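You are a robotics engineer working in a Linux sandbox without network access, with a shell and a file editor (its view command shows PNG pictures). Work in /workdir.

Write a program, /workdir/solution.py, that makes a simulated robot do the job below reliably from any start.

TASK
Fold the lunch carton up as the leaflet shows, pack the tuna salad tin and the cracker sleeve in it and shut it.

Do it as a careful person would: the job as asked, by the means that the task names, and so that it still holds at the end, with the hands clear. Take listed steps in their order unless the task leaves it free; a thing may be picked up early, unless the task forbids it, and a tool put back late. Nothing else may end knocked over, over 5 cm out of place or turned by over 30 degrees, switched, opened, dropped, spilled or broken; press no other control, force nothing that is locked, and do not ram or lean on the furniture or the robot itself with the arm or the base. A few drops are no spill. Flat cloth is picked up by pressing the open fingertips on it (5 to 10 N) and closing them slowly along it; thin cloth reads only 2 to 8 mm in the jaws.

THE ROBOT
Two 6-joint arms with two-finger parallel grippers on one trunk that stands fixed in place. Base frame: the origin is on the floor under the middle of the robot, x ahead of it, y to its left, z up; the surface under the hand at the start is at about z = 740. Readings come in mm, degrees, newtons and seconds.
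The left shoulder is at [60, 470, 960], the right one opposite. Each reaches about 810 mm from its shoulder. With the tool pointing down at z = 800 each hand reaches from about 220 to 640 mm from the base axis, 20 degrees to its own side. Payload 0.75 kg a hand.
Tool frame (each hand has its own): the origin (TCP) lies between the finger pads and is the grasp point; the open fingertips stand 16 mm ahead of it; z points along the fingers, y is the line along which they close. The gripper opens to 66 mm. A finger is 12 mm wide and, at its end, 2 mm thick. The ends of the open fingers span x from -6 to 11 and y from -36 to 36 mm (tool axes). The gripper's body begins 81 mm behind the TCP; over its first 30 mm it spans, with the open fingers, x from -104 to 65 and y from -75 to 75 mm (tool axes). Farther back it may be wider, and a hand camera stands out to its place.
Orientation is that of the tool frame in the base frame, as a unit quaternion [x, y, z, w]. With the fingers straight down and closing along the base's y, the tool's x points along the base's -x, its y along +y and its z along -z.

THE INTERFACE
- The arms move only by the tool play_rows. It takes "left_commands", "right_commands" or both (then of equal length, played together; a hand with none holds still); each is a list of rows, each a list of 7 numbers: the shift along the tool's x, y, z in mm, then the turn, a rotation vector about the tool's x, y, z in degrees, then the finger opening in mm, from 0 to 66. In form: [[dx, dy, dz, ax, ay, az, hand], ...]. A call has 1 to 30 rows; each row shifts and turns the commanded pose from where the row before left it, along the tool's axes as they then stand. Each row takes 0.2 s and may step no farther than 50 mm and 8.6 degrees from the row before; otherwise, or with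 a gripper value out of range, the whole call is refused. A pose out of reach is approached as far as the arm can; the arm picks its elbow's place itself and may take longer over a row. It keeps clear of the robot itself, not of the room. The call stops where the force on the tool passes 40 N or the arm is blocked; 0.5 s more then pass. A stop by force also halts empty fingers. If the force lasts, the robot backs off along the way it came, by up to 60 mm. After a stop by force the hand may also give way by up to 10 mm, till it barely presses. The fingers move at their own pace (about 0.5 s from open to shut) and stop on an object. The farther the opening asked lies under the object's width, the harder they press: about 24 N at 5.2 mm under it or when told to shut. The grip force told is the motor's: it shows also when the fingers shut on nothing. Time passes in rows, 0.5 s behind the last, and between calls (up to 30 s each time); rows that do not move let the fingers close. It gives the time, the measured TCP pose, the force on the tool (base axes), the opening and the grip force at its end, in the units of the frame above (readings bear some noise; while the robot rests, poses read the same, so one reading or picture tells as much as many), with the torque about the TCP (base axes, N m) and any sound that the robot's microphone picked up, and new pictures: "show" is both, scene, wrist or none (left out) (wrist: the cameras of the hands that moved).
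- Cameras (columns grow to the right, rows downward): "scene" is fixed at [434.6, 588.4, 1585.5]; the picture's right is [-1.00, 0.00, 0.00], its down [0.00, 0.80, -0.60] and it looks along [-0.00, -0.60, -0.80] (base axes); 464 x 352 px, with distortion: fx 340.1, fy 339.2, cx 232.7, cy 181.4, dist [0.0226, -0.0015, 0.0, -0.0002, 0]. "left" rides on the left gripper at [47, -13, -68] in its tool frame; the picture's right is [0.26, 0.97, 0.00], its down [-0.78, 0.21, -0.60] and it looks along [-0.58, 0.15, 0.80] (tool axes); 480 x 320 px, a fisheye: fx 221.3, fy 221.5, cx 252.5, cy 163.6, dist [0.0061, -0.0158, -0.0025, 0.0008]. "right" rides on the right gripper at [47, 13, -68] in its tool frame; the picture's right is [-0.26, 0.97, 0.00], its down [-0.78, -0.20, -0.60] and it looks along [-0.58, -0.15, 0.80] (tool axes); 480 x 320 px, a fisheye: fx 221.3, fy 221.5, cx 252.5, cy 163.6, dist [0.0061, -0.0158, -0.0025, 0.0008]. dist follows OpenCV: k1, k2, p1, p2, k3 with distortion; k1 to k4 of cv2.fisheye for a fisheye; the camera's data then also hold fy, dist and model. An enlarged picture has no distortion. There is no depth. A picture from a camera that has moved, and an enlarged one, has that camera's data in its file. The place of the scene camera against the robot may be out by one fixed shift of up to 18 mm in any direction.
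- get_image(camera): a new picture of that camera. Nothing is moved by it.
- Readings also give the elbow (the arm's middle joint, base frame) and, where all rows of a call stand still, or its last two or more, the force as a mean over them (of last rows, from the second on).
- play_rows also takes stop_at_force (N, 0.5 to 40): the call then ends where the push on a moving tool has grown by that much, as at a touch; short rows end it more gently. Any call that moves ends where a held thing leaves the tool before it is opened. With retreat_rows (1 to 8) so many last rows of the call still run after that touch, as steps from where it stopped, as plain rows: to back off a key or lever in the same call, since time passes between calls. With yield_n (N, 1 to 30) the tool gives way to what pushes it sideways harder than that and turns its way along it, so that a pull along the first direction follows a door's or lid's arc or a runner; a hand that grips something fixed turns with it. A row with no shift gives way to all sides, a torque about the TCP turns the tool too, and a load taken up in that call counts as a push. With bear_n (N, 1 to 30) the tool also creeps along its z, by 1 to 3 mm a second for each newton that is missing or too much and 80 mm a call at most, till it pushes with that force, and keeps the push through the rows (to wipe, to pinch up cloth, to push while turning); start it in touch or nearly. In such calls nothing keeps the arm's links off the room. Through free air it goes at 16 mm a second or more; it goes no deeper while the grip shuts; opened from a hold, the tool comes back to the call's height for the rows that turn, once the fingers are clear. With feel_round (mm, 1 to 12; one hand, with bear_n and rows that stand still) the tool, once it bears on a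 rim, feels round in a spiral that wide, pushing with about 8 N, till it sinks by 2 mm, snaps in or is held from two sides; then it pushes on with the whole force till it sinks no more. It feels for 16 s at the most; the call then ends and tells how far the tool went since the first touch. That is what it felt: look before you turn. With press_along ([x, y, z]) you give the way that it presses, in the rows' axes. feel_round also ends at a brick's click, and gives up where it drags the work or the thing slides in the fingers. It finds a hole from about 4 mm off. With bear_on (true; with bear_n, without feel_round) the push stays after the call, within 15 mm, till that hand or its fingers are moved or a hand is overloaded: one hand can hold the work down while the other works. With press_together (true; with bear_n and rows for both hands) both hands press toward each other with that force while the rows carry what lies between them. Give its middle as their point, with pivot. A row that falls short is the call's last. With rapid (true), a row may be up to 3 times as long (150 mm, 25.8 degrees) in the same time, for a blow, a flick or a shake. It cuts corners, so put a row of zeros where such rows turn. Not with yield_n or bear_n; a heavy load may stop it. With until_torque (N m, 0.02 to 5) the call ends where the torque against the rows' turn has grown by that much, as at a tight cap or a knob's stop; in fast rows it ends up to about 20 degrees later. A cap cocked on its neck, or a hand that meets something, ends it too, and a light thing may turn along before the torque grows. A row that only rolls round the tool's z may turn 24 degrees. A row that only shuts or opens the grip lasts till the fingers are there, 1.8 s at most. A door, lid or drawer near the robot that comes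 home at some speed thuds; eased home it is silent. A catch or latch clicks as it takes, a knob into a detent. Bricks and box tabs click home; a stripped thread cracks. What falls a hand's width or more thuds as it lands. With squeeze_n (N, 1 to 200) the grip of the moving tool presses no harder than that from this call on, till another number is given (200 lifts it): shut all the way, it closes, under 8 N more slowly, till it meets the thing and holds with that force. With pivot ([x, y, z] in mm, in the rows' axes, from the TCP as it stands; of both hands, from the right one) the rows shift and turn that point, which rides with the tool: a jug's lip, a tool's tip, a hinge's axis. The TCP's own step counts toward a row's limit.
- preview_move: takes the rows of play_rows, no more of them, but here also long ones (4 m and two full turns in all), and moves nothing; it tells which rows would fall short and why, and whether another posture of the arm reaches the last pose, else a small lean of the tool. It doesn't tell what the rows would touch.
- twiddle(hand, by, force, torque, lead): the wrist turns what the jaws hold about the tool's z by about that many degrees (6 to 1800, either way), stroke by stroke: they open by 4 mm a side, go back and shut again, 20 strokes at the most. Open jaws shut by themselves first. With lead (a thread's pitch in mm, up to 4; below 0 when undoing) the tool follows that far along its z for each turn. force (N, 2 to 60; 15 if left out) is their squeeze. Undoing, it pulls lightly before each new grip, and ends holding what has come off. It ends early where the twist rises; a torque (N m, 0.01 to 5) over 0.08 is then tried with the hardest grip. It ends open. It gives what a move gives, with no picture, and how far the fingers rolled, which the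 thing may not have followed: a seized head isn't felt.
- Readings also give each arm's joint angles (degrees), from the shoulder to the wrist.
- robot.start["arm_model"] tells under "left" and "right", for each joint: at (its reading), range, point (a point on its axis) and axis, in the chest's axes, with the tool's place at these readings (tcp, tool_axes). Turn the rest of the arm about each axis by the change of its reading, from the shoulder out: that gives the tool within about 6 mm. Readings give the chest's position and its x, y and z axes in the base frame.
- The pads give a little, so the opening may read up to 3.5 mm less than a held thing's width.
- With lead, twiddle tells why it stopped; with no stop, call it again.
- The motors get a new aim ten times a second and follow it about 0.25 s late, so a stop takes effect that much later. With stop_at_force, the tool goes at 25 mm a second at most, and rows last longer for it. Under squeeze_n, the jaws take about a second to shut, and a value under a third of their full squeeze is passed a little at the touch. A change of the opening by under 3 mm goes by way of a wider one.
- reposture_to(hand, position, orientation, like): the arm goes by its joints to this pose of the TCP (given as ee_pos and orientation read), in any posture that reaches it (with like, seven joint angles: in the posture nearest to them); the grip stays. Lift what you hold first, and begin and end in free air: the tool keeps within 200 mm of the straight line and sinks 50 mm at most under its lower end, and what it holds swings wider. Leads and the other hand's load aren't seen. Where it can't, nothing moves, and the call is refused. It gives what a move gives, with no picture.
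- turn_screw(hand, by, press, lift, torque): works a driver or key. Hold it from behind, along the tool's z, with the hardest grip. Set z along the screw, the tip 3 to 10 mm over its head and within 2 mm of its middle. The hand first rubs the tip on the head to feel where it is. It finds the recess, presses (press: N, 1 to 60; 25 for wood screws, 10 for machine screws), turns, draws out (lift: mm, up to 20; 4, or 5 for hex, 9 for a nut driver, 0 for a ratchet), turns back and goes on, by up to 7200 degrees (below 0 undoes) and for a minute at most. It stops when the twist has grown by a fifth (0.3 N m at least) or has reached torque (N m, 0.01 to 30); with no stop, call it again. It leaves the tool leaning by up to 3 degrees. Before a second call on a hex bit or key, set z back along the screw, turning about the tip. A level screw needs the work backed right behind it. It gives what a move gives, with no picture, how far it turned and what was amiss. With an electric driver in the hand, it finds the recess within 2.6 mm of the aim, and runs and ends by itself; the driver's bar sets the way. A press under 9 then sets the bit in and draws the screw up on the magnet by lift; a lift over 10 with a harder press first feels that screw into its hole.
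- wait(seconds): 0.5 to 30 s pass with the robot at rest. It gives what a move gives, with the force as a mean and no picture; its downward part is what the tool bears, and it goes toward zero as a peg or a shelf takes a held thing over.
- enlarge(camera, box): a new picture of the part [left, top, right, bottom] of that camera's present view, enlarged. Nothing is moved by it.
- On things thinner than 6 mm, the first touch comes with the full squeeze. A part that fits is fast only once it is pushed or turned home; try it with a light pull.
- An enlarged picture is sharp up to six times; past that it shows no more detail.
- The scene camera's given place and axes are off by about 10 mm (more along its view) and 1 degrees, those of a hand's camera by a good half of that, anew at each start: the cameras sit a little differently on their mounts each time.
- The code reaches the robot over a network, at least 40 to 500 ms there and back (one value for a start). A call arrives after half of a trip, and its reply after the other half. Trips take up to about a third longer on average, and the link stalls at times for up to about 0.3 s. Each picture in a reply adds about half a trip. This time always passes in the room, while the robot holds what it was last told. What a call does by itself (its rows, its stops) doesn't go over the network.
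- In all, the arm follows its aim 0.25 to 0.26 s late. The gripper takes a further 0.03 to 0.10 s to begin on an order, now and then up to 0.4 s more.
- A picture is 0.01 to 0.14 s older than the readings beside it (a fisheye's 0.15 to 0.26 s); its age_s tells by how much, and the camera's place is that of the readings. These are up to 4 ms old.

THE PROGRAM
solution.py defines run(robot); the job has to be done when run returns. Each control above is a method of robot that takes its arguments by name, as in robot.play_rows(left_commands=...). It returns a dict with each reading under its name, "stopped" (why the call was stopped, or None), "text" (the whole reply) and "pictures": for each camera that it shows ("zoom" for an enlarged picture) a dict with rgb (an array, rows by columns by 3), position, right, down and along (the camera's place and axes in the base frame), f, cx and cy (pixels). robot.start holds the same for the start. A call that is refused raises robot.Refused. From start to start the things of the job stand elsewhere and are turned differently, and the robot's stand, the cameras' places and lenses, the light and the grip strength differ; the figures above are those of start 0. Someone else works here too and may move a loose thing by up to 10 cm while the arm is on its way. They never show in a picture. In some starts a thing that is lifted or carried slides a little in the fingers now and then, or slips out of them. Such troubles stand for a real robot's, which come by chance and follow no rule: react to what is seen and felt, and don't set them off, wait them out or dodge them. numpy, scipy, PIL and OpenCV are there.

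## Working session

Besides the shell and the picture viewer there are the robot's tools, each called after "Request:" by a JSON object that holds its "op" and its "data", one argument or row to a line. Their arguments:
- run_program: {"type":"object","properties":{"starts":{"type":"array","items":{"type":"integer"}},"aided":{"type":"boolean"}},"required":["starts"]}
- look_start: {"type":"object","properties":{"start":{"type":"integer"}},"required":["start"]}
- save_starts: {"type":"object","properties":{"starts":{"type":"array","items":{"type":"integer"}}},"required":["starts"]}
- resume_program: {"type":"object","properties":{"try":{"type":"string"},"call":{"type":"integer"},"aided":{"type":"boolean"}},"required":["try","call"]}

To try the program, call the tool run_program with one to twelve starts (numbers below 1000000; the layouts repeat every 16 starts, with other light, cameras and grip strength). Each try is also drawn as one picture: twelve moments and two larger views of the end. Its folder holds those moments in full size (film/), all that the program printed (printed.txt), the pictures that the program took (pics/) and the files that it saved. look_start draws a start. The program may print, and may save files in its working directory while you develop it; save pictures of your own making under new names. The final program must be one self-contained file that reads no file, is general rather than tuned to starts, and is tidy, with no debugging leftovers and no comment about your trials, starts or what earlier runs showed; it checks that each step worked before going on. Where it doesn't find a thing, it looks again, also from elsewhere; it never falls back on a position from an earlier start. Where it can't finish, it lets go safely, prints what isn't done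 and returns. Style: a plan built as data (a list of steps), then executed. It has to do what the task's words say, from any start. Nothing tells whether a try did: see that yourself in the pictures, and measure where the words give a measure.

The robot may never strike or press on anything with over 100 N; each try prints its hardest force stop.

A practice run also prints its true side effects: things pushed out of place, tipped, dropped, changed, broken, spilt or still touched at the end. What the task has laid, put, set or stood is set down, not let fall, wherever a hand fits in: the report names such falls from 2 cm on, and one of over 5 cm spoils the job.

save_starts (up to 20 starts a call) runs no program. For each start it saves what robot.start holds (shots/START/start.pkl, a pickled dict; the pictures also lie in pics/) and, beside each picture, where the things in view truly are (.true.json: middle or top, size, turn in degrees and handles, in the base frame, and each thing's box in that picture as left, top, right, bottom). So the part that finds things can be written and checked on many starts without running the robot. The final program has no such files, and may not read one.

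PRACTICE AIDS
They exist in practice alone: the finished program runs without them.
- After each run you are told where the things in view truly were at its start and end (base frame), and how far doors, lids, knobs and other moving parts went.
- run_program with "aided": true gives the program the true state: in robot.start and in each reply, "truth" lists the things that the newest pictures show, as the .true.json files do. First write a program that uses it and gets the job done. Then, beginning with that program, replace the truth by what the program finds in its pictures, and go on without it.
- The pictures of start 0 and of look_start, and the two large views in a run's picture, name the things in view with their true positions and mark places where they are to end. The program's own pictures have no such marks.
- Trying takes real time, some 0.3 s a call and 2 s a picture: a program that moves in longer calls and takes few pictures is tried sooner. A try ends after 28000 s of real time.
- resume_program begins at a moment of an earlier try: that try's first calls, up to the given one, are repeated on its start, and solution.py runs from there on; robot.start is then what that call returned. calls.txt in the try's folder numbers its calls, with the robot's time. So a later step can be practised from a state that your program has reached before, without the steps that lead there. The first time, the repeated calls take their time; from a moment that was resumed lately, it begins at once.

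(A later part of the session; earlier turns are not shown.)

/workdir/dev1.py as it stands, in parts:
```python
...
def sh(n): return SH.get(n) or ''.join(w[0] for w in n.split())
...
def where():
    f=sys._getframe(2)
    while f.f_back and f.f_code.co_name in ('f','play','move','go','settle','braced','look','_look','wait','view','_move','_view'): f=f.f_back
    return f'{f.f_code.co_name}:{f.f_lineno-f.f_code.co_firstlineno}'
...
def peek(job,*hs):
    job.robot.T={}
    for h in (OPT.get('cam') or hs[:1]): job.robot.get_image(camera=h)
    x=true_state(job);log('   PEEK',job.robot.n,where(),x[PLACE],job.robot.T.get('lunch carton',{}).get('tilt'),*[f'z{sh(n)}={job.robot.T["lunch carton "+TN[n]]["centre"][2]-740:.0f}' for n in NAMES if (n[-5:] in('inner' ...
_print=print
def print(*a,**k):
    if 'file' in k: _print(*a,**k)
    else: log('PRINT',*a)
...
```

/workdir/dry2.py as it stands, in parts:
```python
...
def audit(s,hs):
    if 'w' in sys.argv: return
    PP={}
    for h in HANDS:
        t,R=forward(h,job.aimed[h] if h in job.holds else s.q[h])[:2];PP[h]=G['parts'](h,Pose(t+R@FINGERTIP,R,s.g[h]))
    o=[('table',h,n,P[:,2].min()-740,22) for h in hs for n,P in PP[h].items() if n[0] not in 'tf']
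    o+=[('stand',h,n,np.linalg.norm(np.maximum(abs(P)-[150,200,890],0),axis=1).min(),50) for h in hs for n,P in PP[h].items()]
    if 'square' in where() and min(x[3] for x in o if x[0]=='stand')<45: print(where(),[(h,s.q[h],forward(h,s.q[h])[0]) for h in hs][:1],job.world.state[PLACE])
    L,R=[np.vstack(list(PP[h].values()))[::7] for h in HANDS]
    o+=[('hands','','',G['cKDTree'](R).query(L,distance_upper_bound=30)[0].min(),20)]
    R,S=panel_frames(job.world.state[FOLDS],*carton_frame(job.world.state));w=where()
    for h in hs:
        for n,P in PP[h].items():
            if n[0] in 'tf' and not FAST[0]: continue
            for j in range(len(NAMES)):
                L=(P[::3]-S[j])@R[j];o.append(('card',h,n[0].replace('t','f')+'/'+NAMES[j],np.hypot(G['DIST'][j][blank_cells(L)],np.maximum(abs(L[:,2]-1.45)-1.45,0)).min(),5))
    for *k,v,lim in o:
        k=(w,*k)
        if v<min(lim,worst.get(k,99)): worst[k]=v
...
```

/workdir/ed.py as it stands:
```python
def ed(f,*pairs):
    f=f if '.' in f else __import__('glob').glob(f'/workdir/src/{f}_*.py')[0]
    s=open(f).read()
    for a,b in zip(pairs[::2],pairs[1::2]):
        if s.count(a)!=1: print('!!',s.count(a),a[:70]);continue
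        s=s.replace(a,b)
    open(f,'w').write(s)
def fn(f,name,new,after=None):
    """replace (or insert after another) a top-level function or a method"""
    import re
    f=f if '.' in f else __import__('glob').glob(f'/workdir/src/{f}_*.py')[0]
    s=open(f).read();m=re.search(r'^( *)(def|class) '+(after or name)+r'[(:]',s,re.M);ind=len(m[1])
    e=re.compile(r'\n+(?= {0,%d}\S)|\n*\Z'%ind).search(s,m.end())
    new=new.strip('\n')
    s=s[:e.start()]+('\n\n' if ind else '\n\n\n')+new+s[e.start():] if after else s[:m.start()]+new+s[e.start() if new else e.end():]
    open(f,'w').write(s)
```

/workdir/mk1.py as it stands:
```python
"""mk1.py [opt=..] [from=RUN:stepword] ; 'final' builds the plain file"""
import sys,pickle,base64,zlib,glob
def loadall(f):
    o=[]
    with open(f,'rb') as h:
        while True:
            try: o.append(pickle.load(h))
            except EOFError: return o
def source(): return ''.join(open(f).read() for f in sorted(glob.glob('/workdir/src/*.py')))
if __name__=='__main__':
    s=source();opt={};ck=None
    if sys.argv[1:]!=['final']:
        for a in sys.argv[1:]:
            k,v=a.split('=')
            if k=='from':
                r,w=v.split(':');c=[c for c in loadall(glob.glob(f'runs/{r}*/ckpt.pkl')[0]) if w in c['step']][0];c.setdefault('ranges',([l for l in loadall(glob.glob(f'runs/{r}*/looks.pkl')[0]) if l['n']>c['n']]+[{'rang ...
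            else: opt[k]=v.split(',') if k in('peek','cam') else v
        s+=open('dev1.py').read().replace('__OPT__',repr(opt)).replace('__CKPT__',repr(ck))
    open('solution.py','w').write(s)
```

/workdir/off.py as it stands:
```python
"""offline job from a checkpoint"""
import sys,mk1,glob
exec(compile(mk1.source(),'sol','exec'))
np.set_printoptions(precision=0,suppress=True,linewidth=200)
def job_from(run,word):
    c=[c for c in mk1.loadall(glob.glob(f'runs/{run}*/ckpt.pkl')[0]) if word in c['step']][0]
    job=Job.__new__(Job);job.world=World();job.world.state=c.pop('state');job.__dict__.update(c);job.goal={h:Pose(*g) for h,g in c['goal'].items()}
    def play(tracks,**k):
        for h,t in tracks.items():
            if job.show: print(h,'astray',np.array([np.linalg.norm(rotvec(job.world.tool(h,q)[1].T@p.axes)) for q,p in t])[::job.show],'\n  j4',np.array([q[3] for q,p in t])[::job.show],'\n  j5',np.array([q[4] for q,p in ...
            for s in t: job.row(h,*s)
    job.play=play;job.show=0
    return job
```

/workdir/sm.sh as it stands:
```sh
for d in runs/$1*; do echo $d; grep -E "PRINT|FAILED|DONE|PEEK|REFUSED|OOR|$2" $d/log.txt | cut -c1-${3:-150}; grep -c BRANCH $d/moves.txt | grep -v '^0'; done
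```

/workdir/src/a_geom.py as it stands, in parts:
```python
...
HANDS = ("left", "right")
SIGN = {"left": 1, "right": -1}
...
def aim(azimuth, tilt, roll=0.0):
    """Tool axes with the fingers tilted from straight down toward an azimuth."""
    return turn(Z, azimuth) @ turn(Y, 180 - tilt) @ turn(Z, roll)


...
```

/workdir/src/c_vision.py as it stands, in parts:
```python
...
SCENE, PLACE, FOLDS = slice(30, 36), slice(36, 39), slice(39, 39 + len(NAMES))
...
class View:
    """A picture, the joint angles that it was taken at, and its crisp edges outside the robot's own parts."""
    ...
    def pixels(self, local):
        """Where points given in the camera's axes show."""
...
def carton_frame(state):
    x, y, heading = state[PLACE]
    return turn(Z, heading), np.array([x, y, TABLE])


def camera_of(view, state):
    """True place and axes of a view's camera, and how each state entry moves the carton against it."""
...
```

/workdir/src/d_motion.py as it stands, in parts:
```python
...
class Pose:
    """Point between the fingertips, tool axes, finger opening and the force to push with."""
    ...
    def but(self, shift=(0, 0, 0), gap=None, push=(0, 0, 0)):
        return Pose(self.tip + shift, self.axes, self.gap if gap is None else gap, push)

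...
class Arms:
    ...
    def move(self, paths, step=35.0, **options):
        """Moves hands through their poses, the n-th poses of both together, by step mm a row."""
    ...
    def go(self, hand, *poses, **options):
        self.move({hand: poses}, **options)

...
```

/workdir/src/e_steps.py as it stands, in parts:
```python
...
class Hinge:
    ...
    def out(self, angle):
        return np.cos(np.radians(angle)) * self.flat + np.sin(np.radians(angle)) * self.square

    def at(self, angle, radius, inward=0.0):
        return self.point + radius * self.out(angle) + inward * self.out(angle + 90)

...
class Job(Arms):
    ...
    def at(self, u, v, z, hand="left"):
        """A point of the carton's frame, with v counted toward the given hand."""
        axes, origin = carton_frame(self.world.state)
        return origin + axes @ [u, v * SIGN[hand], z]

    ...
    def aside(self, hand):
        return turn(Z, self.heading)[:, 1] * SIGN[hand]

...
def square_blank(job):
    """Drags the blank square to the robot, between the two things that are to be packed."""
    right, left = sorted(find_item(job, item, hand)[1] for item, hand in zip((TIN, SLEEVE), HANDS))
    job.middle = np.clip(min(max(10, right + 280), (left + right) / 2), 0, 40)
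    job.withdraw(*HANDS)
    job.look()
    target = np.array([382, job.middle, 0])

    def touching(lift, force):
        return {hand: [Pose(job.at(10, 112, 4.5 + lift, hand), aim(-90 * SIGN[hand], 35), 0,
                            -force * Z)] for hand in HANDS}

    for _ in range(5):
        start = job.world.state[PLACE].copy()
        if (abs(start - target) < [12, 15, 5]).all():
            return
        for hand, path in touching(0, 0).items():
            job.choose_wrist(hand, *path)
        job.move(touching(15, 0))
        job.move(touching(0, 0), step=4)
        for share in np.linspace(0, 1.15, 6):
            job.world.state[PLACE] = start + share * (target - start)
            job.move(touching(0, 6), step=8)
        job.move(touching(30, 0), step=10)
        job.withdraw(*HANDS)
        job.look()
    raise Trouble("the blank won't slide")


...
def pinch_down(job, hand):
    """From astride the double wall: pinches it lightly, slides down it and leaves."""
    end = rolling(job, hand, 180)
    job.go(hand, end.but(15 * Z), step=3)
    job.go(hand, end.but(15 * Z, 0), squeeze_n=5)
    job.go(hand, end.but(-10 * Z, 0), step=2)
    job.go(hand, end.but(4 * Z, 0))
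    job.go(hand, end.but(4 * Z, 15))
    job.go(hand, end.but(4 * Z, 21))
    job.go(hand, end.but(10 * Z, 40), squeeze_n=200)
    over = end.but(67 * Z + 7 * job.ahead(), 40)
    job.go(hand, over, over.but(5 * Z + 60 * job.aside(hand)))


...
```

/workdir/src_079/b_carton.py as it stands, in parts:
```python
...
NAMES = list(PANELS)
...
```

```bash
cd /workdir && sed -i "s/\[(h,s.q\[h\],forward(h,s.q\[h\])\[0\]) for h in hs\]\[:1\]/[(x[1:4],PP[x[1]][x[2]].min(0)) for x in o if x[0]=='stand' and x[3]<45],forward('left',s.q['left'])[0]/" dry2.py; python3 dry2.py 330,80,30,40 | grep "^1 sq" | cut -c1-200| head -8; grep -n "stand" dry1.py | cut -c1-200; grep -n "def parts" -A12 geo.py | cut -c1-200
```

```text
1 square_blank:18 [(('left', 'rail', np.float64(37.44132340105333)), array([143.4, 166. , 924.6]))] [254.7 193.4 886.6] [330.  80.  30.]
1 square_blank:18 [(('left', 'rail', np.float64(25.392929411359)), array([146.7, 173.1, 907.1]))] [258.7 195.1 873.3] [330.  80.  30.]
1 square_blank:18 [(('left', 'rail', np.float64(16.692971010143463)), array([149. , 179.3, 891.6]))] [259.8 195.1 859.7] [330.  80.  30.]
1 square_blank:18 [(('left', 'rail', np.float64(14.764630595098875)), array([153.5, 185.2, 877.6]))] [262.2 195.1 846.6] [330.  80.  30.]
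1 square_blank:18 [(('left', 'rail', np.float64(15.366882542078498)), array([158.8, 190.8, 865.3]))] [264.1 195.1 833.4] [330.  80.  30.]
1 square_blank:18 [(('left', 'rail', np.float64(19.41790661024698)), array([166. , 195.5, 854.2]))] [268.2 194.6 821.1] [330.  80.  30.]
1 square_blank:18 [(('left', 'rail', np.float64(28.787973208586543)), array([176.6, 196.4, 846.4]))] [274.8 189.9 811.3] [330.  80.  30.]
1 square_blank:18 [(('left', 'rail', np.float64(39.01204275300003)), array([185.9, 201.4, 837. ]))] [277.6 190.  797.9] [330.  80.  30.]
16:    o+=[('stand',h,n,np.linalg.norm(np.maximum(abs(P)-[150,200,890],0),axis=1).min(),50) for h in hs for n,P in PP[h].items()]
18:def parts(h,p):
19-    f=FING+[0,p.gap/2,0];t=f[:,2]>-8
20-    D={'tip+':f[t],'tip-':f[t]*[1,-1,1],'f+':f[~t],'f-':f[~t]*[1,-1,1],'rail':RAIL,'body':BODY,'hous':HOUS,'cam':CAM-[0,13*SIGN[h],0]}
21-    return {k:v@p.axes.T+p.tip for k,v in D.items()}
22-SHORT=dict(F='front',B='back',L='lid',T='tuck',**{s[0]+k:s+' '+n for s in HANDS for k,n in dict(fe='front ear',be='back ear',ow='outer',wt='top',iw='inner',lw='wing').items()})
23-def angs(**k):
24-    a=np.zeros(len(NAMES))
25-    for n,v in k.items(): a[NAMES.index(SHORT[n])]=v
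26-    return a
27-class A:
28-    c=np.array([370,0,740.]);yaw=0
29-    def W(s,u,v,z): return s.c+turn(Z,s.yaw)@[u,v,z]
30-    def P(s,p,o,gap=0,f=0,push=(0,0,0)):
```

```bash
cd /workdir && python3 - <<'E'
from ed import *
ed('e','''        return {hand: [Pose(job.at(10, 112, 4.5 + lift, hand), aim(-90 * SIGN[hand], 35), 0,
                            -force * Z)] for hand in HANDS}
''','''        return {hand: [Pose(job.at(10 + np.clip(start[2] * SIGN[hand], -22, 22), 112, 4.5 + lift, hand),
                            aim(-90 * SIGN[hand], 35), 0, -force * Z)] for hand in HANDS}
''','''        job.move(touching(15, 0))
''','''        job.move(touching(130, 0))
        job.move(touching(15, 0))
''')
E
for c in 330,80,30,40 345,-27,-28,0 354,-33,37,10; do python3 dry2.py $c | grep "^1 sq" | cut -c1-200| head -2; done; python3 mk1.py
```

```text
(no output)
```

Request:
{"op": "run_program", "data": {
  "starts": [2,5,12],
  "aided": true
}}

```text
start 2: the program ran to its end; ended at 915 s after 504 calls; force stops 0; side effects: none; picture: runs/088_start2/film.png
truly, at the start (base frame, mm): lunch carton middle [345.0, -27.0, 741.0], turned -118.0 degrees; tuna salad tin middle [333.0, 303.0, 749.0], turned -82.0 degrees; lunch carton inside top [348.0, -28.0, 743.0], turned -118.0 degrees; cracker sleeve middle [445.0, -318.0, 749.0], turned -93.0 degrees; lunch carton left front ear middle [322.0, 100.0, 741.0], turned to -0.0 degrees (shut 90.0, open 0.0); lunch carton left outer wall middle [398.0, 75.0, 741.0], turned to -0.0 degrees (shut 90.0, open 0.0); lunch carton left wall top middle [414.0, 106.0, 741.0], turned to -0.0 degrees (shut 90.0, open 0.0); lunch carton left inner wall middle [430.0, 136.0, 741.0], turned to -0.0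 degrees (shut 90.0, open 0.0); lunch carton front wall middle [274.0, 11.0, 741.0], turned to 0.0 degrees (shut 90.0, open 0.0); lunch carton left back ear middle [462.0, 26.0, 741.0], turned to 0.0 degrees (shut 90.0, open 0.0); lunch carton back wall middle [416.0, -64.0, 741.0], turned to -0.0 degrees (shut 90.0, open 0.0); lunch carton right lid wing middle [441.0, -185.0, 741.0], turned to 0.0 degrees (shut 90.0, open 0.0); lunch carton right back ear middle [368.0, -153.0, 741.0], turned to 0.0 degrees (shut 90.0, open 0.0); lunch carton right front ear middle [228.0, -80.0, 741.0], turned to -0.0 degrees (shut 90.0, open 0.0); lunch carton left lid wing middle [530.0, -16.0, 741.0], turned to 0.0 degrees (shut 90.0, open 0.0); lunch carton right inner wall middle [259.0, -189.0, 741.0], turned to -0.0 degrees (shut 90.0, open 0.0)
truly, at the end (base frame, mm): lunch carton middle [401.0, -2.0, 741.0], turned -98.0 degrees; tuna salad tin middle [333.0, 303.0, 749.0], turned -82.0 degrees; lunch carton inside top [405.0, -2.0, 743.0], turned -98.0 degrees; cracker sleeve middle [445.0, -318.0, 749.0], turned -93.0 degrees; lunch carton left lid wing middle [475.0, 84.0, 851.0], turned to 0.0 degrees (shut 90.0, open 0.0); lunch carton right lid wing middle [449.0, -104.0, 851.0], turned to -1.4 degrees (shut 90.0, open 0.0); lunch carton right inner wall middle [386.0, -107.0, 813.0], turned to 75.9 degrees (shut 90.0, open 0.0); lunch carton right wall top middle [383.0, -129.0, 790.0], turned to 17.7 degrees (shut 90.0, open 0.0); lunch carton tuck flap middle [469.0, -11.0, 926.0], turned to 0.2 degrees (shut 90.0, open 0.0); lunch carton lid middle [462.0, -10.0, 851.0], turned to 1.2 degrees (shut 90.0, open 0.0); lunch carton left front ear middle [384.0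, 81.0, 773.0], turned to 90.7 degrees (shut 90.0, open 0.0); lunch carton left back ear middle [446.0, 81.0, 774.0], turned to 68.5 degrees (shut 90.0, open 0.0); lunch carton right front ear middle [361.0, -77.0, 773.0], turned to 89.5 degrees (shut 90.0, open 0.0); lunch carton right outer wall middle [386.0, -106.0, 764.0], turned to 46.4 degrees (shut 90.0, open 0.0); lunch carton right back ear middle [421.0, -89.0, 774.0], turned to 79.0 degrees (shut 90.0, open 0.0); lunch carton left wall top middle [422.0, 147.0, 742.0], turned to 0.5 degrees (shut 90.0, open 0.0)
truly, parts that move: lunch carton left front ear turns from 90 (shut) to 0 (open) degrees: -0 at the start, -24.7 to 172 on the way, 90.7 at the end; lunch carton left outer wall turns from 90 (shut) to 0 (open) degrees: -0 at the start, -0 to 2.9 on the way, 0.5 at the end; lunch carton left wall top turns from 90 (shut) to 0 (open) degrees: -0 at the start, -0 to 0.8 on the way, 0.5 at the end; lunch carton left inner wall turns from 90 (shut) to 0 (open) degrees: -0 at the start, -0 to 0.5 on the way, 0.4 at the end; lunch carton front wall turns from 90 (shut) to 0 (open) degrees: 0 at the start, 0 to 145.3 on the way, 86.9 at the end; lunch carton left back ear turns from 90 (shut) to 0 (open) degrees: 0 at the start, -13.8 to 137.3 on the way, 68.5 at the end; lunch carton back wall turns from 90 (shut) to 0 (open) degrees: -0 at the start, -0 to 142.9 on the way, 83.1 at the end; lunch carton right lid wing turns from 90 (shut) to 0 (open) degrees: 0 at the start, -4.4 to 0.2 on the way, -1.4 at the end

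start 5: the program ran to its end; ended at 939 s after 496 calls; force stops 0; side effects: none; picture: runs/088_start5/film.png
truly, at the start (base frame, mm): lunch carton middle [360.0, -26.0, 741.0], turned -74.0 degrees; tuna salad tin middle [408.0, 353.0, 749.0], turned -119.0 degrees; lunch carton inside top [364.0, -25.0, 743.0], turned -74.0 degrees; cracker sleeve middle [294.0, -309.0, 749.0], turned -97.0 degrees; lunch carton right wall top middle [402.0, -170.0, 741.0], turned to -0.0 degrees (shut 90.0, open 0.0); lunch carton right inner wall middle [412.0, -202.0, 741.0], turned to -0.0 degrees (shut 90.0, open 0.0); lunch carton right outer wall middle [393.0, -136.0, 741.0], turned to -0.0 degrees (shut 90.0, open 0.0); lunch carton right front ear middle [313.0, -145.0, 741.0], turned to -0.0 degrees (shut 90.0, open 0.0); lunch carton left back ear middle [408.0, 94.0, 741.0], turned to 0.0 degrees (shut 90.0, open 0.0); lunch carton left inner wall middle [309.0, 151.0, 741.0], turned to -0.0 degrees (shut 90.0, open 0.0); lunch carton left lid wing middle [487.0, 110.0, 741.0], turned to 0.0 degrees (shut 90.0, open 0.0); lunch carton right back ear middle [465.0, -101.0, 741.0], turned to 0.0 degrees (shut 90.0, open 0.0); lunch carton left wall top middle [319.0, 118.0, 741.0], turned to -0.0 degrees (shut 90.0, open 0.0); lunch carton left outer wall middle [328.0, 85.0, 741.0], turned to -0.0 degrees (shut 90.0, open 0.0); lunch carton front wall middle [284.0, -48.0, 741.0], turned to 0.0 degrees (shut 90.0, open 0.0); lunch carton back wall middle [438.0, -3.0, 741.0], turned to -0.0 degrees (shut 90.0, open 0.0)
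truly, at the end (base frame, mm): lunch carton middle [399.0, 7.0, 741.0], turned -98.0 degrees; tuna salad tin middle [408.0, 353.0, 749.0], turned -119.0 degrees; lunch carton inside top [403.0, 6.0, 743.0], turned -98.0 degrees; cracker sleeve middle [294.0, -309.0, 749.0], turned -97.0 degrees; lunch carton left lid wing middle [468.0, 93.0, 851.0], turned to 0.1 degrees (shut 90.0, open 0.0); lunch carton right lid wing middle [440.0, -95.0, 851.0], turned to -1.2 degrees (shut 90.0, open 0.0); lunch carton right inner wall middle [384.0, -93.0, 813.0], turned to 87.1 degrees (shut 90.0, open 0.0); lunch carton right wall top middle [380.0, -117.0, 793.0], turned to 9.4 degrees (shut 90.0, open 0.0); lunch carton tuck flap middle [457.0, -2.0, 927.0], turned to 0.2 degrees (shut 90.0, open 0.0); lunch carton lid middle [454.0, -1.0, 852.0], turned to 1.1 degrees (shut 90.0, open 0.0); lunch carton right outer wall middle [384.0, -96.0, 766.0], turned to 50.3 degrees (shut 90.0, open 0.0); lunch carton right front ear middle [359.0, -68.0, 772.0], turned to 89.3 degrees (shut 90.0, open 0.0); lunch carton left front ear middle [382.0, 89.0, 772.0], turned to 93.6 degrees (shut 90.0, open 0.0); lunch carton left back ear middle [442.0, 89.0, 773.0], turned to 69.3 degrees (shut 90.0, open 0.0); lunch carton right back ear middle [416.0, -79.0, 773.0], turned to 82.8 degrees (shut 90.0, open 0.0); lunch carton left wall top middle [421.0, 155.0, 742.0], turned to 0.4 degrees (shut 90.0, open 0.0)
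truly, parts that move: lunch carton right wall top turns from 90 (shut) to 0 (open) degrees: -0 at the start, -17.9 to 96 on the way, 9.4 at the end; lunch carton right inner wall turns from 90 (shut) to 0 (open) degrees: -0 at the start, -0.1 to 145.8 on the way, 87.1 at the end; lunch carton right outer wall turns from 90 (shut) to 0 (open) degrees: -0 at the start, -0.2 to 90.5 on the way, 50.3 at the end; lunch carton right front ear turns from 90 (shut) to 0 (open) degrees: -0 at the start, -28.6 to 172 on the way, 89.3 at the end; lunch carton left back ear turns from 90 (shut) to 0 (open) degrees: 0 at the start, -24.9 to 137.4 on the way, 69.3 at the end; lunch carton left inner wall turns from 90 (shut) to 0 (open) degrees: -0 at the start, -0 to 0.3 on the way, 0.3 at the end; lunch carton left lid wing turns from 90 (shut) to 0 (open) degrees: 0 at the start, 0 to 0.1 on the way, 0.1 at the end; lunch carton right back ear turns from 90 (shut) to 0 (open) degrees: 0 at the start, -24.9 to 140.2 on the way, 82.8 at the end

start 12: the program ran to its end; ended at 1268 s after 618 calls; force stops 0; side effects: none; picture: runs/088_start12/film.png
truly, at the start (base frame, mm): lunch carton middle [332.0, 22.0, 741.0], turned -89.0 degrees; tuna salad tin middle [349.0, 327.0, 749.0], turned -101.0 degrees; lunch carton inside top [336.0, 22.0, 743.0], turned -89.0 degrees; cracker sleeve middle [406.0, -263.0, 749.0], turned -94.0 degrees; lunch carton right outer wall middle [333.0, -93.0, 741.0], turned to -0.0 degrees (shut 90.0, open 0.0); lunch carton right wall top middle [334.0, -128.0, 741.0], turned to -0.0 degrees (shut 90.0, open 0.0); lunch carton right inner wall middle [334.0, -162.0, 741.0], turned to -0.0 degrees (shut 90.0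, open 0.0); lunch carton left inner wall middle [329.0, 206.0, 741.0], turned to -0.0 degrees (shut 90.0, open 0.0); lunch carton left wall top middle [330.0, 172.0, 741.0], turned to -0.0 degrees (shut 90.0, open 0.0); lunch carton right front ear middle [254.0, -81.0, 741.0], turned to -0.0 degrees (shut 90.0, open 0.0); lunch carton right back ear middle [412.0, -78.0, 741.0], turned to 0.0 degrees (shut 90.0, open 0.0); lunch carton left outer wall middle [330.0, 137.0, 741.0], turned to -0.0 degrees (shut 90.0, open 0.0); lunch carton left back ear middle [409.0, 124.0, 741.0], turned to 0.0 degrees (shut 90.0, open 0.0); lunch carton front wall middle [252.0, 21.0, 741.0], turned to 0.0 degrees (shut 90.0, open 0.0); lunch carton back wall middle [412.0, 23.0, 741.0], turned to -0.0 degrees (shut 90.0, open 0.0); lunch carton left front ear middle [251.0, 122.0, 741.0], turned to -0.0 degrees (shut 90.0, open 0.0)
truly, at the end (base frame, mm): lunch carton middle [345.0, 17.0, 741.0], turned -92.0 degrees; tuna salad tin middle [345.0, -14.0, 752.0], turned -5.0 degrees; lunch carton inside top [349.0, 16.0, 743.0], turned -92.0 degrees; cracker sleeve middle [346.0, 40.0, 752.0], turned 179.0 degrees; lunch carton right lid wing middle [403.0, -81.0, 851.0], turned to -1.2 degrees (shut 90.0, open 0.0); lunch carton left lid wing middle [409.0, 109.0, 851.0], turned to 0.0 degrees (shut 90.0, open 0.0); lunch carton right wall top middle [342.0, -64.0, 804.0], turned to 91.7 degrees (shut 90.0, open 0.0); lunch carton left wall top middle [348.0, 97.0, 804.0], turned to 91.9 degrees (shut 90.0, open 0.0); lunch carton tuck flap middle [414.0, 14.0, 926.0], turned to 0.2 degrees (shut 90.0, open 0.0); lunch carton lid middle [406.0, 14.0, 851.0], turned to -0.0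 degrees (shut 90.0, open 0.0); lunch carton right outer wall middle [342.0, -67.0, 773.0], turned to 89.5 degrees (shut 90.0, open 0.0); lunch carton left outer wall middle [348.0, 100.0, 773.0], turned to 89.5 degrees (shut 90.0, open 0.0); lunch carton right inner wall middle [342.0, -60.0, 774.0], turned to 87.7 degrees (shut 90.0, open 0.0); lunch carton left inner wall middle [348.0, 93.0, 774.0], turned to 87.5 degrees (shut 90.0, open 0.0); lunch carton right front ear middle [314.0, -63.0, 772.0], turned to 89.4 degrees (shut 90.0, open 0.0); lunch carton left front ear middle [320.0, 98.0, 772.0], turned to 89.4 degrees (shut 90.0, open 0.0)
truly, parts that move: lunch carton right outer wall turns from 90 (shut) to 0 (open) degrees: -0 at the start, -0.1 to 90.5 on the way, 89.5 at the end; lunch carton right wall top turns from 90 (shut) to 0 (open) degrees: -0 at the start, -0 to 97.5 on the way, 91.7 at the end; lunch carton right inner wall turns from 90 (shut) to 0 (open) degrees: -0 at the start, -0 to 110.3 on the way, 87.7 at the end; lunch carton left inner wall turns from 90 (shut) to 0 (open) degrees: -0 at the start, -0.1 to 108.9 on the way, 87.5 at the end; lunch carton left wall top turns from 90 (shut) to 0 (open) degrees: -0 at the start, -0 to 93.6 on the way, 91.9 at the end; lunch carton right front ear turns from 90 (shut) to 0 (open) degrees: -0 at the start, -26.6 to 172 on the way, 89.4 at the end; lunch carton right back ear turns from 90 (shut) to 0 (open) degrees: 0 at the start, -11.9 to 139.2 on the way, 89.4 at the end; lunch carton left outer wall turns from 90 (shut) to 0 (open) degrees: -0 at the start, -0.1 to 90.5 on the way, 89.5 at the end
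```

```bash
cd /workdir && sh sm.sh 088 zzzz
```

```text
runs/088_start12
PRINT Trying to pack the cracker sleeve: the cracker sleeve isn't to be seen in the tray
PRINT Trying to pack the cracker sleeve: the cracker sleeve isn't to be seen
PRINT Trying to pack the cracker sleeve: the cracker sleeve isn't to be seen
PRINT Trying to pack the cracker sleeve: the cracker sleeve isn't to be seen
FAILED pack the cracker sleeve
runs/088_start2
PRINT Trying to roll the right inner wall in: the right outer crease stands at 50 degrees
PRINT Trying to roll the right inner wall in: the right outer crease stands at 41 degrees, the right top crease stands at 6 degrees
PRINT Trying to roll the right inner wall in: the right outer crease stands at 49 degrees, the right top crease stands at 3 degrees
PRINT Trying to roll the right inner wall in: the right outer crease stands at 46 degrees, the right top crease stands at 30 degrees
FAILED roll the right inner wall in
runs/088_start5
PRINT Trying to roll the right inner wall in: the right outer crease stands at 51 degrees
PRINT Trying to roll the right inner wall in: the right outer crease stands at 52 degrees, the right top crease stands at 9 degrees
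PRINT Trying to roll the right inner wall in: the right outer crease stands at 51 degrees, the right top crease stands at 12 degrees
PRINT Trying to roll the right inner wall in: the right outer crease stands at 51 degrees, the right top crease stands at 12 degrees
FAILED roll the right inner wall in
```

```bash
cd /workdir && for r in 088_start2 088_start5; do sed -n '/roll the right/,$p' runs/$r/log.txt | head -5 | cut -c1-160;  awk '/roll_side:3[37]|pinch_down:[3-8]|crease_top:9/' runs/$r/moves.txt | head -9| cut -c1-120; done; echo; awk '/roll_side:3[37]|pinch_down:[3-8]|crease_top:9/' runs/088_start12/moves.txt | head -18| cut -c1-120; grep -A8 "pack the cr" runs/088_start12/log.txt | head -8 | cut -c1-150
```

```text
STEP roll the right inner wall in 264 498.6
  LOOK 273 [404.8  -4.1  -7.2] err [0.2 0.8 0.2] ag 0.68 tilt 0 F=87(nan) B=72(nan) lbe=75(69) rbe=74(67) ro=42(40) 
   TEXT 287 roll_side:37 ['stopped in row 28 (right hand): the held thing left the tool; the comm']
  LOOK 308 [404.7  -7.3  -7.4] err [ 0.1 -0.4 -0.1] ag 0.72 tilt 0 F=87(nan) B=84(nan) lbe=75(69) rbe=77(80) ro=50 rt=54 ri=64 
PRINT Trying to roll the right inner wall in: the right outer crease stands at 50 degrees
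282 roll_side:33 r at [ -2.1 -78.8  69.1] miss [ 2.7 -4.5 -1.3] F [-3.  -7.4  3. ] g 55.9 
284 crease_top:9 r at [ -2.7 -77.1  47.4] miss [ 2.3 -0.6  1.4] F [-2.4 -3.8 11.6] g 34.0 
290 roll_side:37 r at [ -1.  -81.3  16.4] miss [-1.2  3.3  0.8] F [-1.  -2.   1.8] g 15.8 
291 pinch_down:3 r at [ -0.  -82.4  28.2] miss [-0.   0.4 -2.4] F [-0.2 -0.  -4.5] g 16.0 
292 pinch_down:4 r at [ -0.9 -82.   28.6] miss [-0.9  0.8 -2. ] F [ 0.5  1.2 -0.3] g 12.3 
293 pinch_down:5 r at [  3.1 -78.8  11.5] miss [3.1 4.  5.9] F [-2.6 -7.9  6.4] g 10.8 
294 pinch_down:6 r at [  1.3 -82.6  15.3] miss [ 1.3  0.2 -4.3] F [ 2.8  5.6 -5.3] g 10.6 
295 pinch_down:7 r at [  0.2 -81.6  18.9] miss [ 0.2  1.2 -0.7] F [ 0.5  2.4 -3.6] g 19.2 
296 pinch_down:8 r at [ -0.1 -82.5  19.4] miss [-0.1  0.3 -0.2] F [-0.4  0.1 -3.3] g 20.7 
STEP roll the right inner wall in 264 507.8
  LOOK 273 [406.    2.3  -8.1] err [ 0.9 -1.1 -0.3] ag 0.62 tilt 0 F=89 B=75(nan) lbe=75(70) ro=44 
   TEXT 287 roll_side:37 ['stopped in row 28 (right hand): the held thing left the tool; the comm']
  LOOK 308 [404.9  -3.5  -8.4] err [-0.  -1.1 -0.2] ag 0.65 tilt 0 F=89(nan) B=87(nan) lbe=75(70) rbe=75(83) ro=51 rt=56(53) ri=62 
PRINT Trying to roll the right inner wall in: the right outer crease stands at 51 degrees
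282 roll_side:33 r at [ -2.3 -74.7  68.6] miss [ 3.1 -3.2 -1.8] F [-2.6 -6.9  4.1] g 55.9 
284 crease_top:9 r at [ -1.8 -77.3  47. ] miss [ 3.2 -0.8  1. ] F [-1.8 -4.  10. ] g 34.0 
290 roll_side:37 r at [  3.2 -79.2  20.3] miss [3.5 2.5 4.7] F [-0.8 -4.6  3.1] g 15.4 
291 pinch_down:3 r at [  0.9 -81.3  30.9] miss [0.9 1.5 0.3] F [ 3.5  8.4 -4.3] g 15.1 
292 pinch_down:4 r at [  1.1 -82.4  31.3] miss [1.1 0.4 0.7] F [ 2.2  5.4 -0.1] g 10.0 
293 pinch_down:5 r at [  4.8 -82.   13.2] miss [4.8 0.8 7.6] F [ 0.8 -1.1  8.6] g 10.8 
294 pinch_down:6 r at [  1.9 -84.2  15.1] miss [ 1.9 -1.3 -4.4] F [ 4.6  6.5 -0.4] g 10.8 
295 pinch_down:7 r at [  0.2 -84.4  18. ] miss [ 0.2 -1.5 -1.6] F [ 2.8  5.4 -3.6] g 13.5 
296 pinch_down:8 r at [  0.  -84.6  18.3] miss [ 0.  -1.8 -1.3] F [ 1.4  2.  -3.3] g 21.3 

284 roll_side:33 r at [ -4.2 -76.2  68.9] miss [ 0.3 -3.3 -1.5] F [-3.7 -7.7  3.3] g 55.9 
286 crease_top:9 r at [ -3.8 -75.8  49.8] miss [1.2 0.7 3.9] F [-3.  -3.5 12.5] g 34.3 
289 roll_side:37 r at [ -2.4 -76.4  20.9] miss [-2.8  6.7  5.3] F [-3.2 -5.2  4.5] g 16.9 
293 pinch_down:3 r at [ -3.4 -81.3  28.3] miss [-3.4  1.5 -2.3] F [-0.  -0.6  0.2] g 15.6 
294 pinch_down:4 r at [ -2.8 -82.4  29.1] miss [-2.8  0.4 -1.5] F [-0.9 -1.9 -0.1] g 10.4 
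295 pinch_down:5 r at [  0.9 -78.9  13.8] miss [0.9 4.  8.2] F [-0.7 -1.3  7.2] g 10.9 
296 pinch_down:6 r at [ -1.9 -81.9  16.1] miss [-1.9  0.9 -3.5] F [ 1.7  5.6 -1.3] g 10.4 
297 pinch_down:7 r at [ -0.1 -80.1  21.1] miss [-0.1  2.8  1.5] F [ 3.8  8.8 -4.6] g 15.3 
298 pinch_down:8 r at [  0.1 -81.3  21.6] miss [0.1 1.6 2. ] F [ 0.6  3.1 -3.1] g 21.3 
363 roll_side:33 l at [-2.2 75.3 69.6] miss [ 2.8  2.7 -0.8] F [-2.9  6.8  2.1] g 55.6 
365 crease_top:9 l at [-3.8 75.9 47.3] miss [ 1.2 -0.5  1.3] F [-3.4  3.5 12.3] g 34.1 
370 roll_side:37 l at [ 0.3 80.2 16.7] miss [ 0.3 -2.6  1.1] F [-3.2  6.2  1.3] g 15.9 
371 pinch_down:3 l at [-1.8 80.3 28.5] miss [-1.8 -2.5 -2. ] F [-0.8 -1.1 -5.1] g 15.9 
372 pinch_down:4 l at [-2.3 78.6 29.1] miss [-2.3 -4.2 -1.4] F [ 1.7 -5.5 -1.3] g 10.4 
373 pinch_down:5 l at [ 1.6 78.3 13.9] miss [ 1.6 -4.5  8.3] F [-1.4  2.1  8.3] g 10.7 
374 pinch_down:6 l at [-2.4 80.3 14.1] miss [-2.4 -2.6 -5.5] F [  4.5 -11.4  -4.1] g 10.9 
375 pinch_down:7 l at [-1.8 79.6 14.6] miss [-1.8 -3.2 -5. ] F [ 1.3 -1.9 -0.2] g 15.6 
376 pinch_down:8 l at [-3.2 81.  14.2] miss [-3.2 -1.8 -5.3] F [-2.9  4.8  0. ] g 20.5 
STEP pack the cracker sleeve 447 973.1
  ITEM 450 crac [ 415.6 -261.2   87. ] [ 414.5 -259.7   86.   749.     0. ]
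  ITEM 454 crac [ 415.3 -259.4   86.3] [ 414.5 -259.7   86.   749.     0. ]
  LOOK 466 [353.2  17.1  -1.2] err [-0.6  0.9 -0.3] ag 0.55 tilt 0 F=88(nan) B=83(nan) 
  ITEM 485 crac None [353.5  43.2  -1.  752.    0. ]
PRINT Trying to pack the cracker sleeve: the cracker sleeve isn't to be seen in the tray
  LOOK 497 [352.8  19.7  -1.9] err [ 0.3 -0.2  0. ] ag 0.67 tilt 0 F=90(nan) B=84(nan) 
  ITEM 501 crac None [353.5  43.2  -1.  752.    0. ]
```

```bash
cd /workdir && cat > t22.py <<'E'
from off import *
r='runs/088_start2/';st=mk1.loadall(r+'ckpt.pkl')[1]['state'];V=[v for v in mk1.loadall(r+'views.pkl') if 'find the' in v['step']]
ax,o=carton_frame(st);out=[]
for v in V:
    view=View(*v['view']);cam=camera_of(view,st)
    for s in(1,-1):
        u,w=np.meshgrid(np.arange(-20,20,.125),np.arange(65,90,.125));P=np.stack([u,s*w,0*u+2.9],-1)@ax.T+o
        px=view.pixels((P-cam[0])@cam[1]).astype(np.float32);c=px[100,160]
        if 20<c[0]<460 and 10<c[1]<200:
            d=P[100,160]-cam[0];out.append((np.linalg.norm(d)/abs(d[2]/np.linalg.norm(d))**2,cv2.remap(v['view'][1]['rgb'],px[...,0],px[...,1],cv2.INTER_CUBIC),(d@ax)*[1,s,1]))
out.sort(key=lambda x:x[0]);ims=[]
for _,im,d in out[:4]:
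    im=im.copy();print(d)
    for k in range(0,200,40): cv2.line(im,(0,k),(12,k),(255,0,0),1)
    ims.append(im)
cv2.imwrite('v/m.png',np.vstack([np.hstack(ims[:2]),np.hstack(ims[2:])])[...,::-1])
E
python3 t22.py
```

```text
[   7.   58. -208.]
[  21.  -67. -198.]
[  41.   40. -220.]
[ -10.   14. -244.]
```

View /workdir/v/m.png

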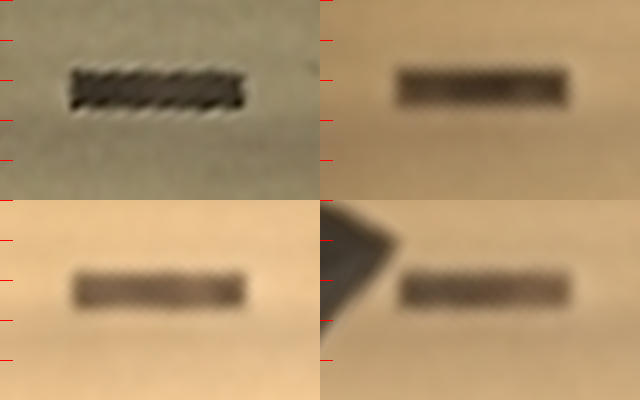

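```bash
cd /workdir && python3 - <<'E'
from ed import *
ed('e','''    job.go(hand, end.but(4 * Z, 0))
    job.go(hand, end.but(4 * Z, 15))
    job.go(hand, end.but(4 * Z, 21))
    job.go(hand, end.but(10 * Z, 40), squeeze_n=200)
''','''    job.go(hand, end.but(-9 * Z, 14, 1.5 * job.aside(hand)))
    job.go(hand, end.but(-8 * Z, 24))
    job.go(hand, end.but(10 * Z, 40), squeeze_n=200)
''')
E
python3 mk1.py once=1 until=latch peek=crease_top:9,roll_side:37,pinch_down cam=right "from=088_start5:roll the right"
```

```text
resume 088_start5 264 roll the right inner wall in
```

Request:
{"op": "resume_program", "data": {
  "try": "088_start5",
  "call": 264,
  "aided": true
}}

```text
start 5: the program ran to its end; ended at 588 s after 52 calls; force stops 0; side effects: none; picture: runs/089_start5/film.png
truly, at the start (base frame, mm): lunch carton middle [360.0, -26.0, 741.0], turned -74.0 degrees; tuna salad tin middle [408.0, 353.0, 749.0], turned -119.0 degrees; lunch carton inside top [364.0, -25.0, 743.0], turned -74.0 degrees; cracker sleeve middle [294.0, -309.0, 749.0], turned -97.0 degrees; lunch carton right wall top middle [402.0, -170.0, 741.0], turned to -0.0 degrees (shut 90.0, open 0.0); lunch carton right inner wall middle [412.0, -202.0, 741.0], turned to -0.0 degrees (shut 90.0, open 0.0); lunch carton right outer wall middle [393.0, -136.0, 741.0], turned to -0.0 degrees (shut 90.0, open 0.0); lunch carton right front ear middle [313.0, -145.0, 741.0], turned to -0.0 degrees (shut 90.0, open 0.0); lunch carton left back ear middle [408.0, 94.0, 741.0], turned to 0.0 degrees (shut 90.0, open 0.0); lunch carton left inner wall middle [309.0, 151.0, 741.0], turned to -0.0 degrees (shut 90.0, open 0.0); lunch carton left lid wing middle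 [487.0, 110.0, 741.0], turned to 0.0 degrees (shut 90.0, open 0.0); lunch carton right back ear middle [465.0, -101.0, 741.0], turned to 0.0 degrees (shut 90.0, open 0.0); lunch carton left wall top middle [319.0, 118.0, 741.0], turned to -0.0 degrees (shut 90.0, open 0.0); lunch carton left outer wall middle [328.0, 85.0, 741.0], turned to -0.0 degrees (shut 90.0, open 0.0); lunch carton front wall middle [284.0, -48.0, 741.0], turned to 0.0 degrees (shut 90.0, open 0.0); lunch carton back wall middle [438.0, -3.0, 741.0], turned to -0.0 degrees (shut 90.0, open 0.0)
truly, at the end (base frame, mm): lunch carton middle [406.0, 1.0, 741.0], turned -98.0 degrees; tuna salad tin middle [408.0, 353.0, 749.0], turned -119.0 degrees; lunch carton inside top [410.0, 0.0, 743.0], turned -98.0 degrees; cracker sleeve middle [294.0, -309.0, 749.0], turned -97.0 degrees; lunch carton right lid wing middle [438.0, -100.0, 851.0], turned to -0.4 degrees (shut 90.0, open 0.0); lunch carton left lid wing middle [465.0, 88.0, 851.0], turned to 0.1 degrees (shut 90.0, open 0.0); lunch carton tuck flap middle [450.0, -6.0, 927.0], turned to 0.2 degrees (shut 90.0, open 0.0); lunch carton right wall top middle [394.0, -79.0, 806.0], turned to 70.0 degrees (shut 90.0, open 0.0); lunch carton lid middle [452.0, -6.0, 852.0], turned to 0.2 degrees (shut 90.0, open 0.0); lunch carton right inner wall middle [395.0, -73.0, 776.0], turned to 105.7 degrees (shut 90.0, open 0.0); lunch carton right outer wall middle [394.0, -82.0, 773.0], turned to 89.6 degrees (shut 90.0, open 0.0); lunch carton right front ear middle [366.0, -74.0, 772.0], turned to 89.4 degrees (shut 90.0, open 0.0); lunch carton left front ear middle [389.0, 82.0, 772.0], turned to 93.9 degrees (shut 90.0, open 0.0); lunch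 carton left back ear middle [446.0, 83.0, 771.0], turned to 69.5 degrees (shut 90.0, open 0.0); lunch carton left wall top middle [427.0, 149.0, 742.0], turned to 0.5 degrees (shut 90.0, open 0.0); lunch carton left outer wall middle [422.0, 114.0, 742.0], turned to 0.3 degrees (shut 90.0, open 0.0)
truly, parts that move: lunch carton right wall top turns from 90 (shut) to 0 (open) degrees: -0 at the start, -0 to 98.9 on the way, 70 at the end; lunch carton right inner wall turns from 90 (shut) to 0 (open) degrees: -0 at the start, -0.1 to 110.4 on the way, 105.7 at the end; lunch carton right outer wall turns from 90 (shut) to 0 (open) degrees: -0 at the start, -0.2 to 90.5 on the way, 89.6 at the end; lunch carton right front ear turns from 90 (shut) to 0 (open) degrees: -0 at the start, -28.6 to 172 on the way, 89.4 at the end; lunch carton left back ear turns from 90 (shut) to 0 (open) degrees: 0 at the start, -24.9 to 137.4 on the way, 69.5 at the end; lunch carton left inner wall turns from 90 (shut) to 0 (open) degrees: -0 at the start, -0 to -0 on the way, 0 at the end; lunch carton left lid wing turns from 90 (shut) to 0 (open) degrees: 0 at the start, 0 to 0.1 on the way, 0.1 at the end; lunch carton right back ear turns from 90 (shut) to 0 (open) degrees: 0 at the start, -24.9 to 140.2 on the way, 89.4 at the end
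```

```bash
cd /workdir && cat runs/089_*/log.txt | cut -c1-160;  awk '/roll_side:37|pinch/' runs/089_*/moves.txt | head -7| cut -c1-130
```

```text
STEP roll the right inner wall in 264 0
  LOOK 273 [406.    2.1  -8. ] err [ 0.8 -1.3 -0.2] ag 0.63 tilt 0 F=89 B=75(nan) lbe=75(70) rfe=88(93) ro=45 
   PEEK 285 crease_top:9 [405.2   4.1  -8.6] 0 B=86 L=2 rbe=90 ro=90 rt=99 ri=16
   TEXT 288 roll_side:37 ['stopped in row 29 (right hand): the held thing left the tool; the comm']
   PEEK 292 roll_side:37 [406.7   2.7  -8.7] 0 B=91 L=5 rfe=89 rt=70 ri=106
   PEEK 294 pinch_down:3 [404.7  -0.3  -8.7] 1
   PEEK 296 pinch_down:4 [404.2  -0.9  -8.6] 1 ri=109
   PEEK 298 pinch_down:5 [405.2   1.2  -7.6] 0
   PEEK 300 pinch_down:6 [402.7   0.1  -8.7] 0
   PEEK 302 pinch_down:7 [402.7   0.1  -8.7] 0 ri=106
   PEEK 304 pinch_down:8 [403.3   0.7  -8.6] 0
   PEEK 306 pinch_down:10 [403.8   0.6  -8.1] 0
  LOOK 316 [408.1   1.7  -8.1] err [ 0.2 -0.6  0. ] ag 0.62 tilt 0 F=89(nan) B=91(nan) L=0 lbe=76(70) rfe=84(89) rbe=83(89) ro=89 rt=85(70) ri=97(106) 
STEP latch the right tab 316 587.4
291 roll_side:37 r at [  0.6 -79.1  18.9] miss [1.  2.4 3.3] F [-1.8 -5.6  2.4] g 15.7 
293 pinch_down:3 r at [ -0.9 -82.6  28.1] miss [-0.9  0.2 -2.5] F [ 2.8  7.6 -5.9] g 15.9 
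295 pinch_down:4 r at [ -1.1 -83.6  28.7] miss [-1.1 -0.8 -1.9] F [2.8 5.8 0.5] g 11.9 
297 pinch_down:5 r at [  2.9 -82.5  12.7] miss [2.9 0.4 7.2] F [-1.2 -5.5  8.6] g 11.3 
299 pinch_down:6 r at [ -1.2 -83.4   6.9] miss [-1.2 -0.6  0.3] F [-0.2 -1.1  0.1] g 14.0 
301 pinch_down:7 r at [ -1.5 -83.4   6.8] miss [-1.5 -0.6 -0.7] F [ 2.6  6.  -1.9] g 24.0 
303 pinch_down:8 r at [ -1.4 -84.2  23.3] miss [-1.4 -1.4 -2.3] F [ 0.7  1.7 -4.6] g 40.0 
```

```bash
cd /workdir && python3 - <<'E'
from ed import *
ed('e','''    job.go(hand, end.but(15 * Z), step=3)
    job.go(hand, end.but(15 * Z, 0), squeeze_n=5)
    job.go(hand, end.but(-10 * Z, 0), step=2)
''','''    job.go(hand, end.but(10 * Z), step=3)
    job.go(hand, end.but(10 * Z, 0))
    job.go(hand, end.but(-10 * Z, 0), step=2, squeeze_n=4)
''')
s=open('dev1.py').read()
s=s.replace("*[f'{sh(n)}={t:.0f}' for n,t in zip(NAMES,x[FOLDS]) if abs(t-LAST.get(n,0))>2])","*[f'{sh(n)}={t:.1f}' for n,t in zip(NAMES,x[FOLDS]) if abs(t-LAST.get(n,0))>2 or 'pinch' in where() and t>5 and n[-3:] in('top','ner','ter')])")
open('dev1.py','w').write(s)
E
python3 mk1.py once=1 until=latch peek=roll_side:37,pinch_down cam=right "from=088_start5:roll the right"
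```

```text
resume 088_start5 264 roll the right inner wall in
```

Request:
{"op": "resume_program", "data": {
  "try": "088_start5",
  "call": 264,
  "aided": true
}}

```text
start 5: the program ran to its end; ended at 588 s after 51 calls; force stops 0; side effects: none; picture: runs/090_start5/film.png
truly, at the start (base frame, mm): lunch carton middle [360.0, -26.0, 741.0], turned -74.0 degrees; tuna salad tin middle [408.0, 353.0, 749.0], turned -119.0 degrees; lunch carton inside top [364.0, -25.0, 743.0], turned -74.0 degrees; cracker sleeve middle [294.0, -309.0, 749.0], turned -97.0 degrees; lunch carton right wall top middle [402.0, -170.0, 741.0], turned to -0.0 degrees (shut 90.0, open 0.0); lunch carton right inner wall middle [412.0, -202.0, 741.0], turned to -0.0 degrees (shut 90.0, open 0.0); lunch carton right outer wall middle [393.0, -136.0, 741.0], turned to -0.0 degrees (shut 90.0, open 0.0); lunch carton right front ear middle [313.0, -145.0, 741.0], turned to -0.0 degrees (shut 90.0, open 0.0); lunch carton left back ear middle [408.0, 94.0, 741.0], turned to 0.0 degrees (shut 90.0, open 0.0); lunch carton left inner wall middle [309.0, 151.0, 741.0], turned to -0.0 degrees (shut 90.0, open 0.0); lunch carton left lid wing middle [487.0, 110.0, 741.0], turned to 0.0 degrees (shut 90.0, open 0.0); lunch carton right back ear middle [465.0, -101.0, 741.0], turned to 0.0 degrees (shut 90.0, open 0.0); lunch carton left wall top middle [319.0, 118.0, 741.0], turned to -0.0 degrees (shut 90.0, open 0.0); lunch carton left outer wall middle [328.0, 85.0, 741.0], turned to -0.0 degrees (shut 90.0, open 0.0); lunch carton front wall middle [284.0, -48.0, 741.0], turned to 0.0 degrees (shut 90.0, open 0.0); lunch carton back wall middle [438.0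, -3.0, 741.0], turned to -0.0 degrees (shut 90.0, open 0.0)
truly, at the end (base frame, mm): lunch carton middle [402.0, 0.0, 741.0], turned -98.0 degrees; tuna salad tin middle [408.0, 353.0, 749.0], turned -119.0 degrees; lunch carton inside top [406.0, 0.0, 743.0], turned -98.0 degrees; cracker sleeve middle [294.0, -309.0, 749.0], turned -97.0 degrees; lunch carton right lid wing middle [434.0, -100.0, 851.0], turned to -0.8 degrees (shut 90.0, open 0.0); lunch carton left lid wing middle [461.0, 88.0, 851.0], turned to 0.1 degrees (shut 90.0, open 0.0); lunch carton tuck flap middle [445.0, -6.0, 927.0], turned to 0.2 degrees (shut 90.0, open 0.0); lunch carton right wall top middle [390.0, -79.0, 806.0], turned to 69.7 degrees (shut 90.0, open 0.0); lunch carton lid middle [448.0, -6.0, 852.0], turned to 0.7 degrees (shut 90.0, open 0.0); lunch carton right inner wall middle [391.0, -74.0, 776.0], turned to 106.4 degrees (shut 90.0, open 0.0); lunch carton right outer wall middle [390.0, -82.0, 773.0], turned to 89.7 degrees (shut 90.0, open 0.0); lunch carton right front ear middle [362.0, -75.0, 772.0], turned to 89.5 degrees (shut 90.0, open 0.0); lunch carton left front ear middle [385.0, 82.0, 772.0], turned to 93.8 degrees (shut 90.0, open 0.0); lunch carton left back ear middle [443.0, 83.0, 771.0], turned to 69.5 degrees (shut 90.0, open 0.0); lunch carton left wall top middle [424.0, 149.0, 742.0], turned to 0.5 degrees (shut 90.0, open 0.0); lunch carton left outer wall middle [419.0, 114.0, 742.0], turned to 0.5 degrees (shut 90.0, open 0.0)
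truly, parts that move: lunch carton right wall top turns from 90 (shut) to 0 (open) degrees: -0 at the start, -0 to 99 on the way, 69.7 at the end; lunch carton right inner wall turns from 90 (shut) to 0 (open) degrees: -0 at the start, -0 to 113.4 on the way, 106.4 at the end; lunch carton right outer wall turns from 90 (shut) to 0 (open) degrees: -0 at the start, -0 to 90.5 on the way, 89.7 at the end; lunch carton right front ear turns from 90 (shut) to 0 (open) degrees: -0 at the start, -0 to 93.2 on the way, 89.5 at the end; lunch carton left back ear turns from 90 (shut) to 0 (open) degrees: 0 at the start, 0 to 69.7 on the way, 69.5 at the end; lunch carton left inner wall turns from 90 (shut) to 0 (open) degrees: -0 at the start, -0 to -0 on the way, -0 at the end; lunch carton left lid wing turns from 90 (shut) to 0 (open) degrees: 0 at the start, 0 to 0.1 on the way, 0.1 at the end; lunch carton right back ear turns from 90 (shut) to 0 (open) degrees: 0 at the start, 0 to 90.3 on the way, 89.4 at the end
```

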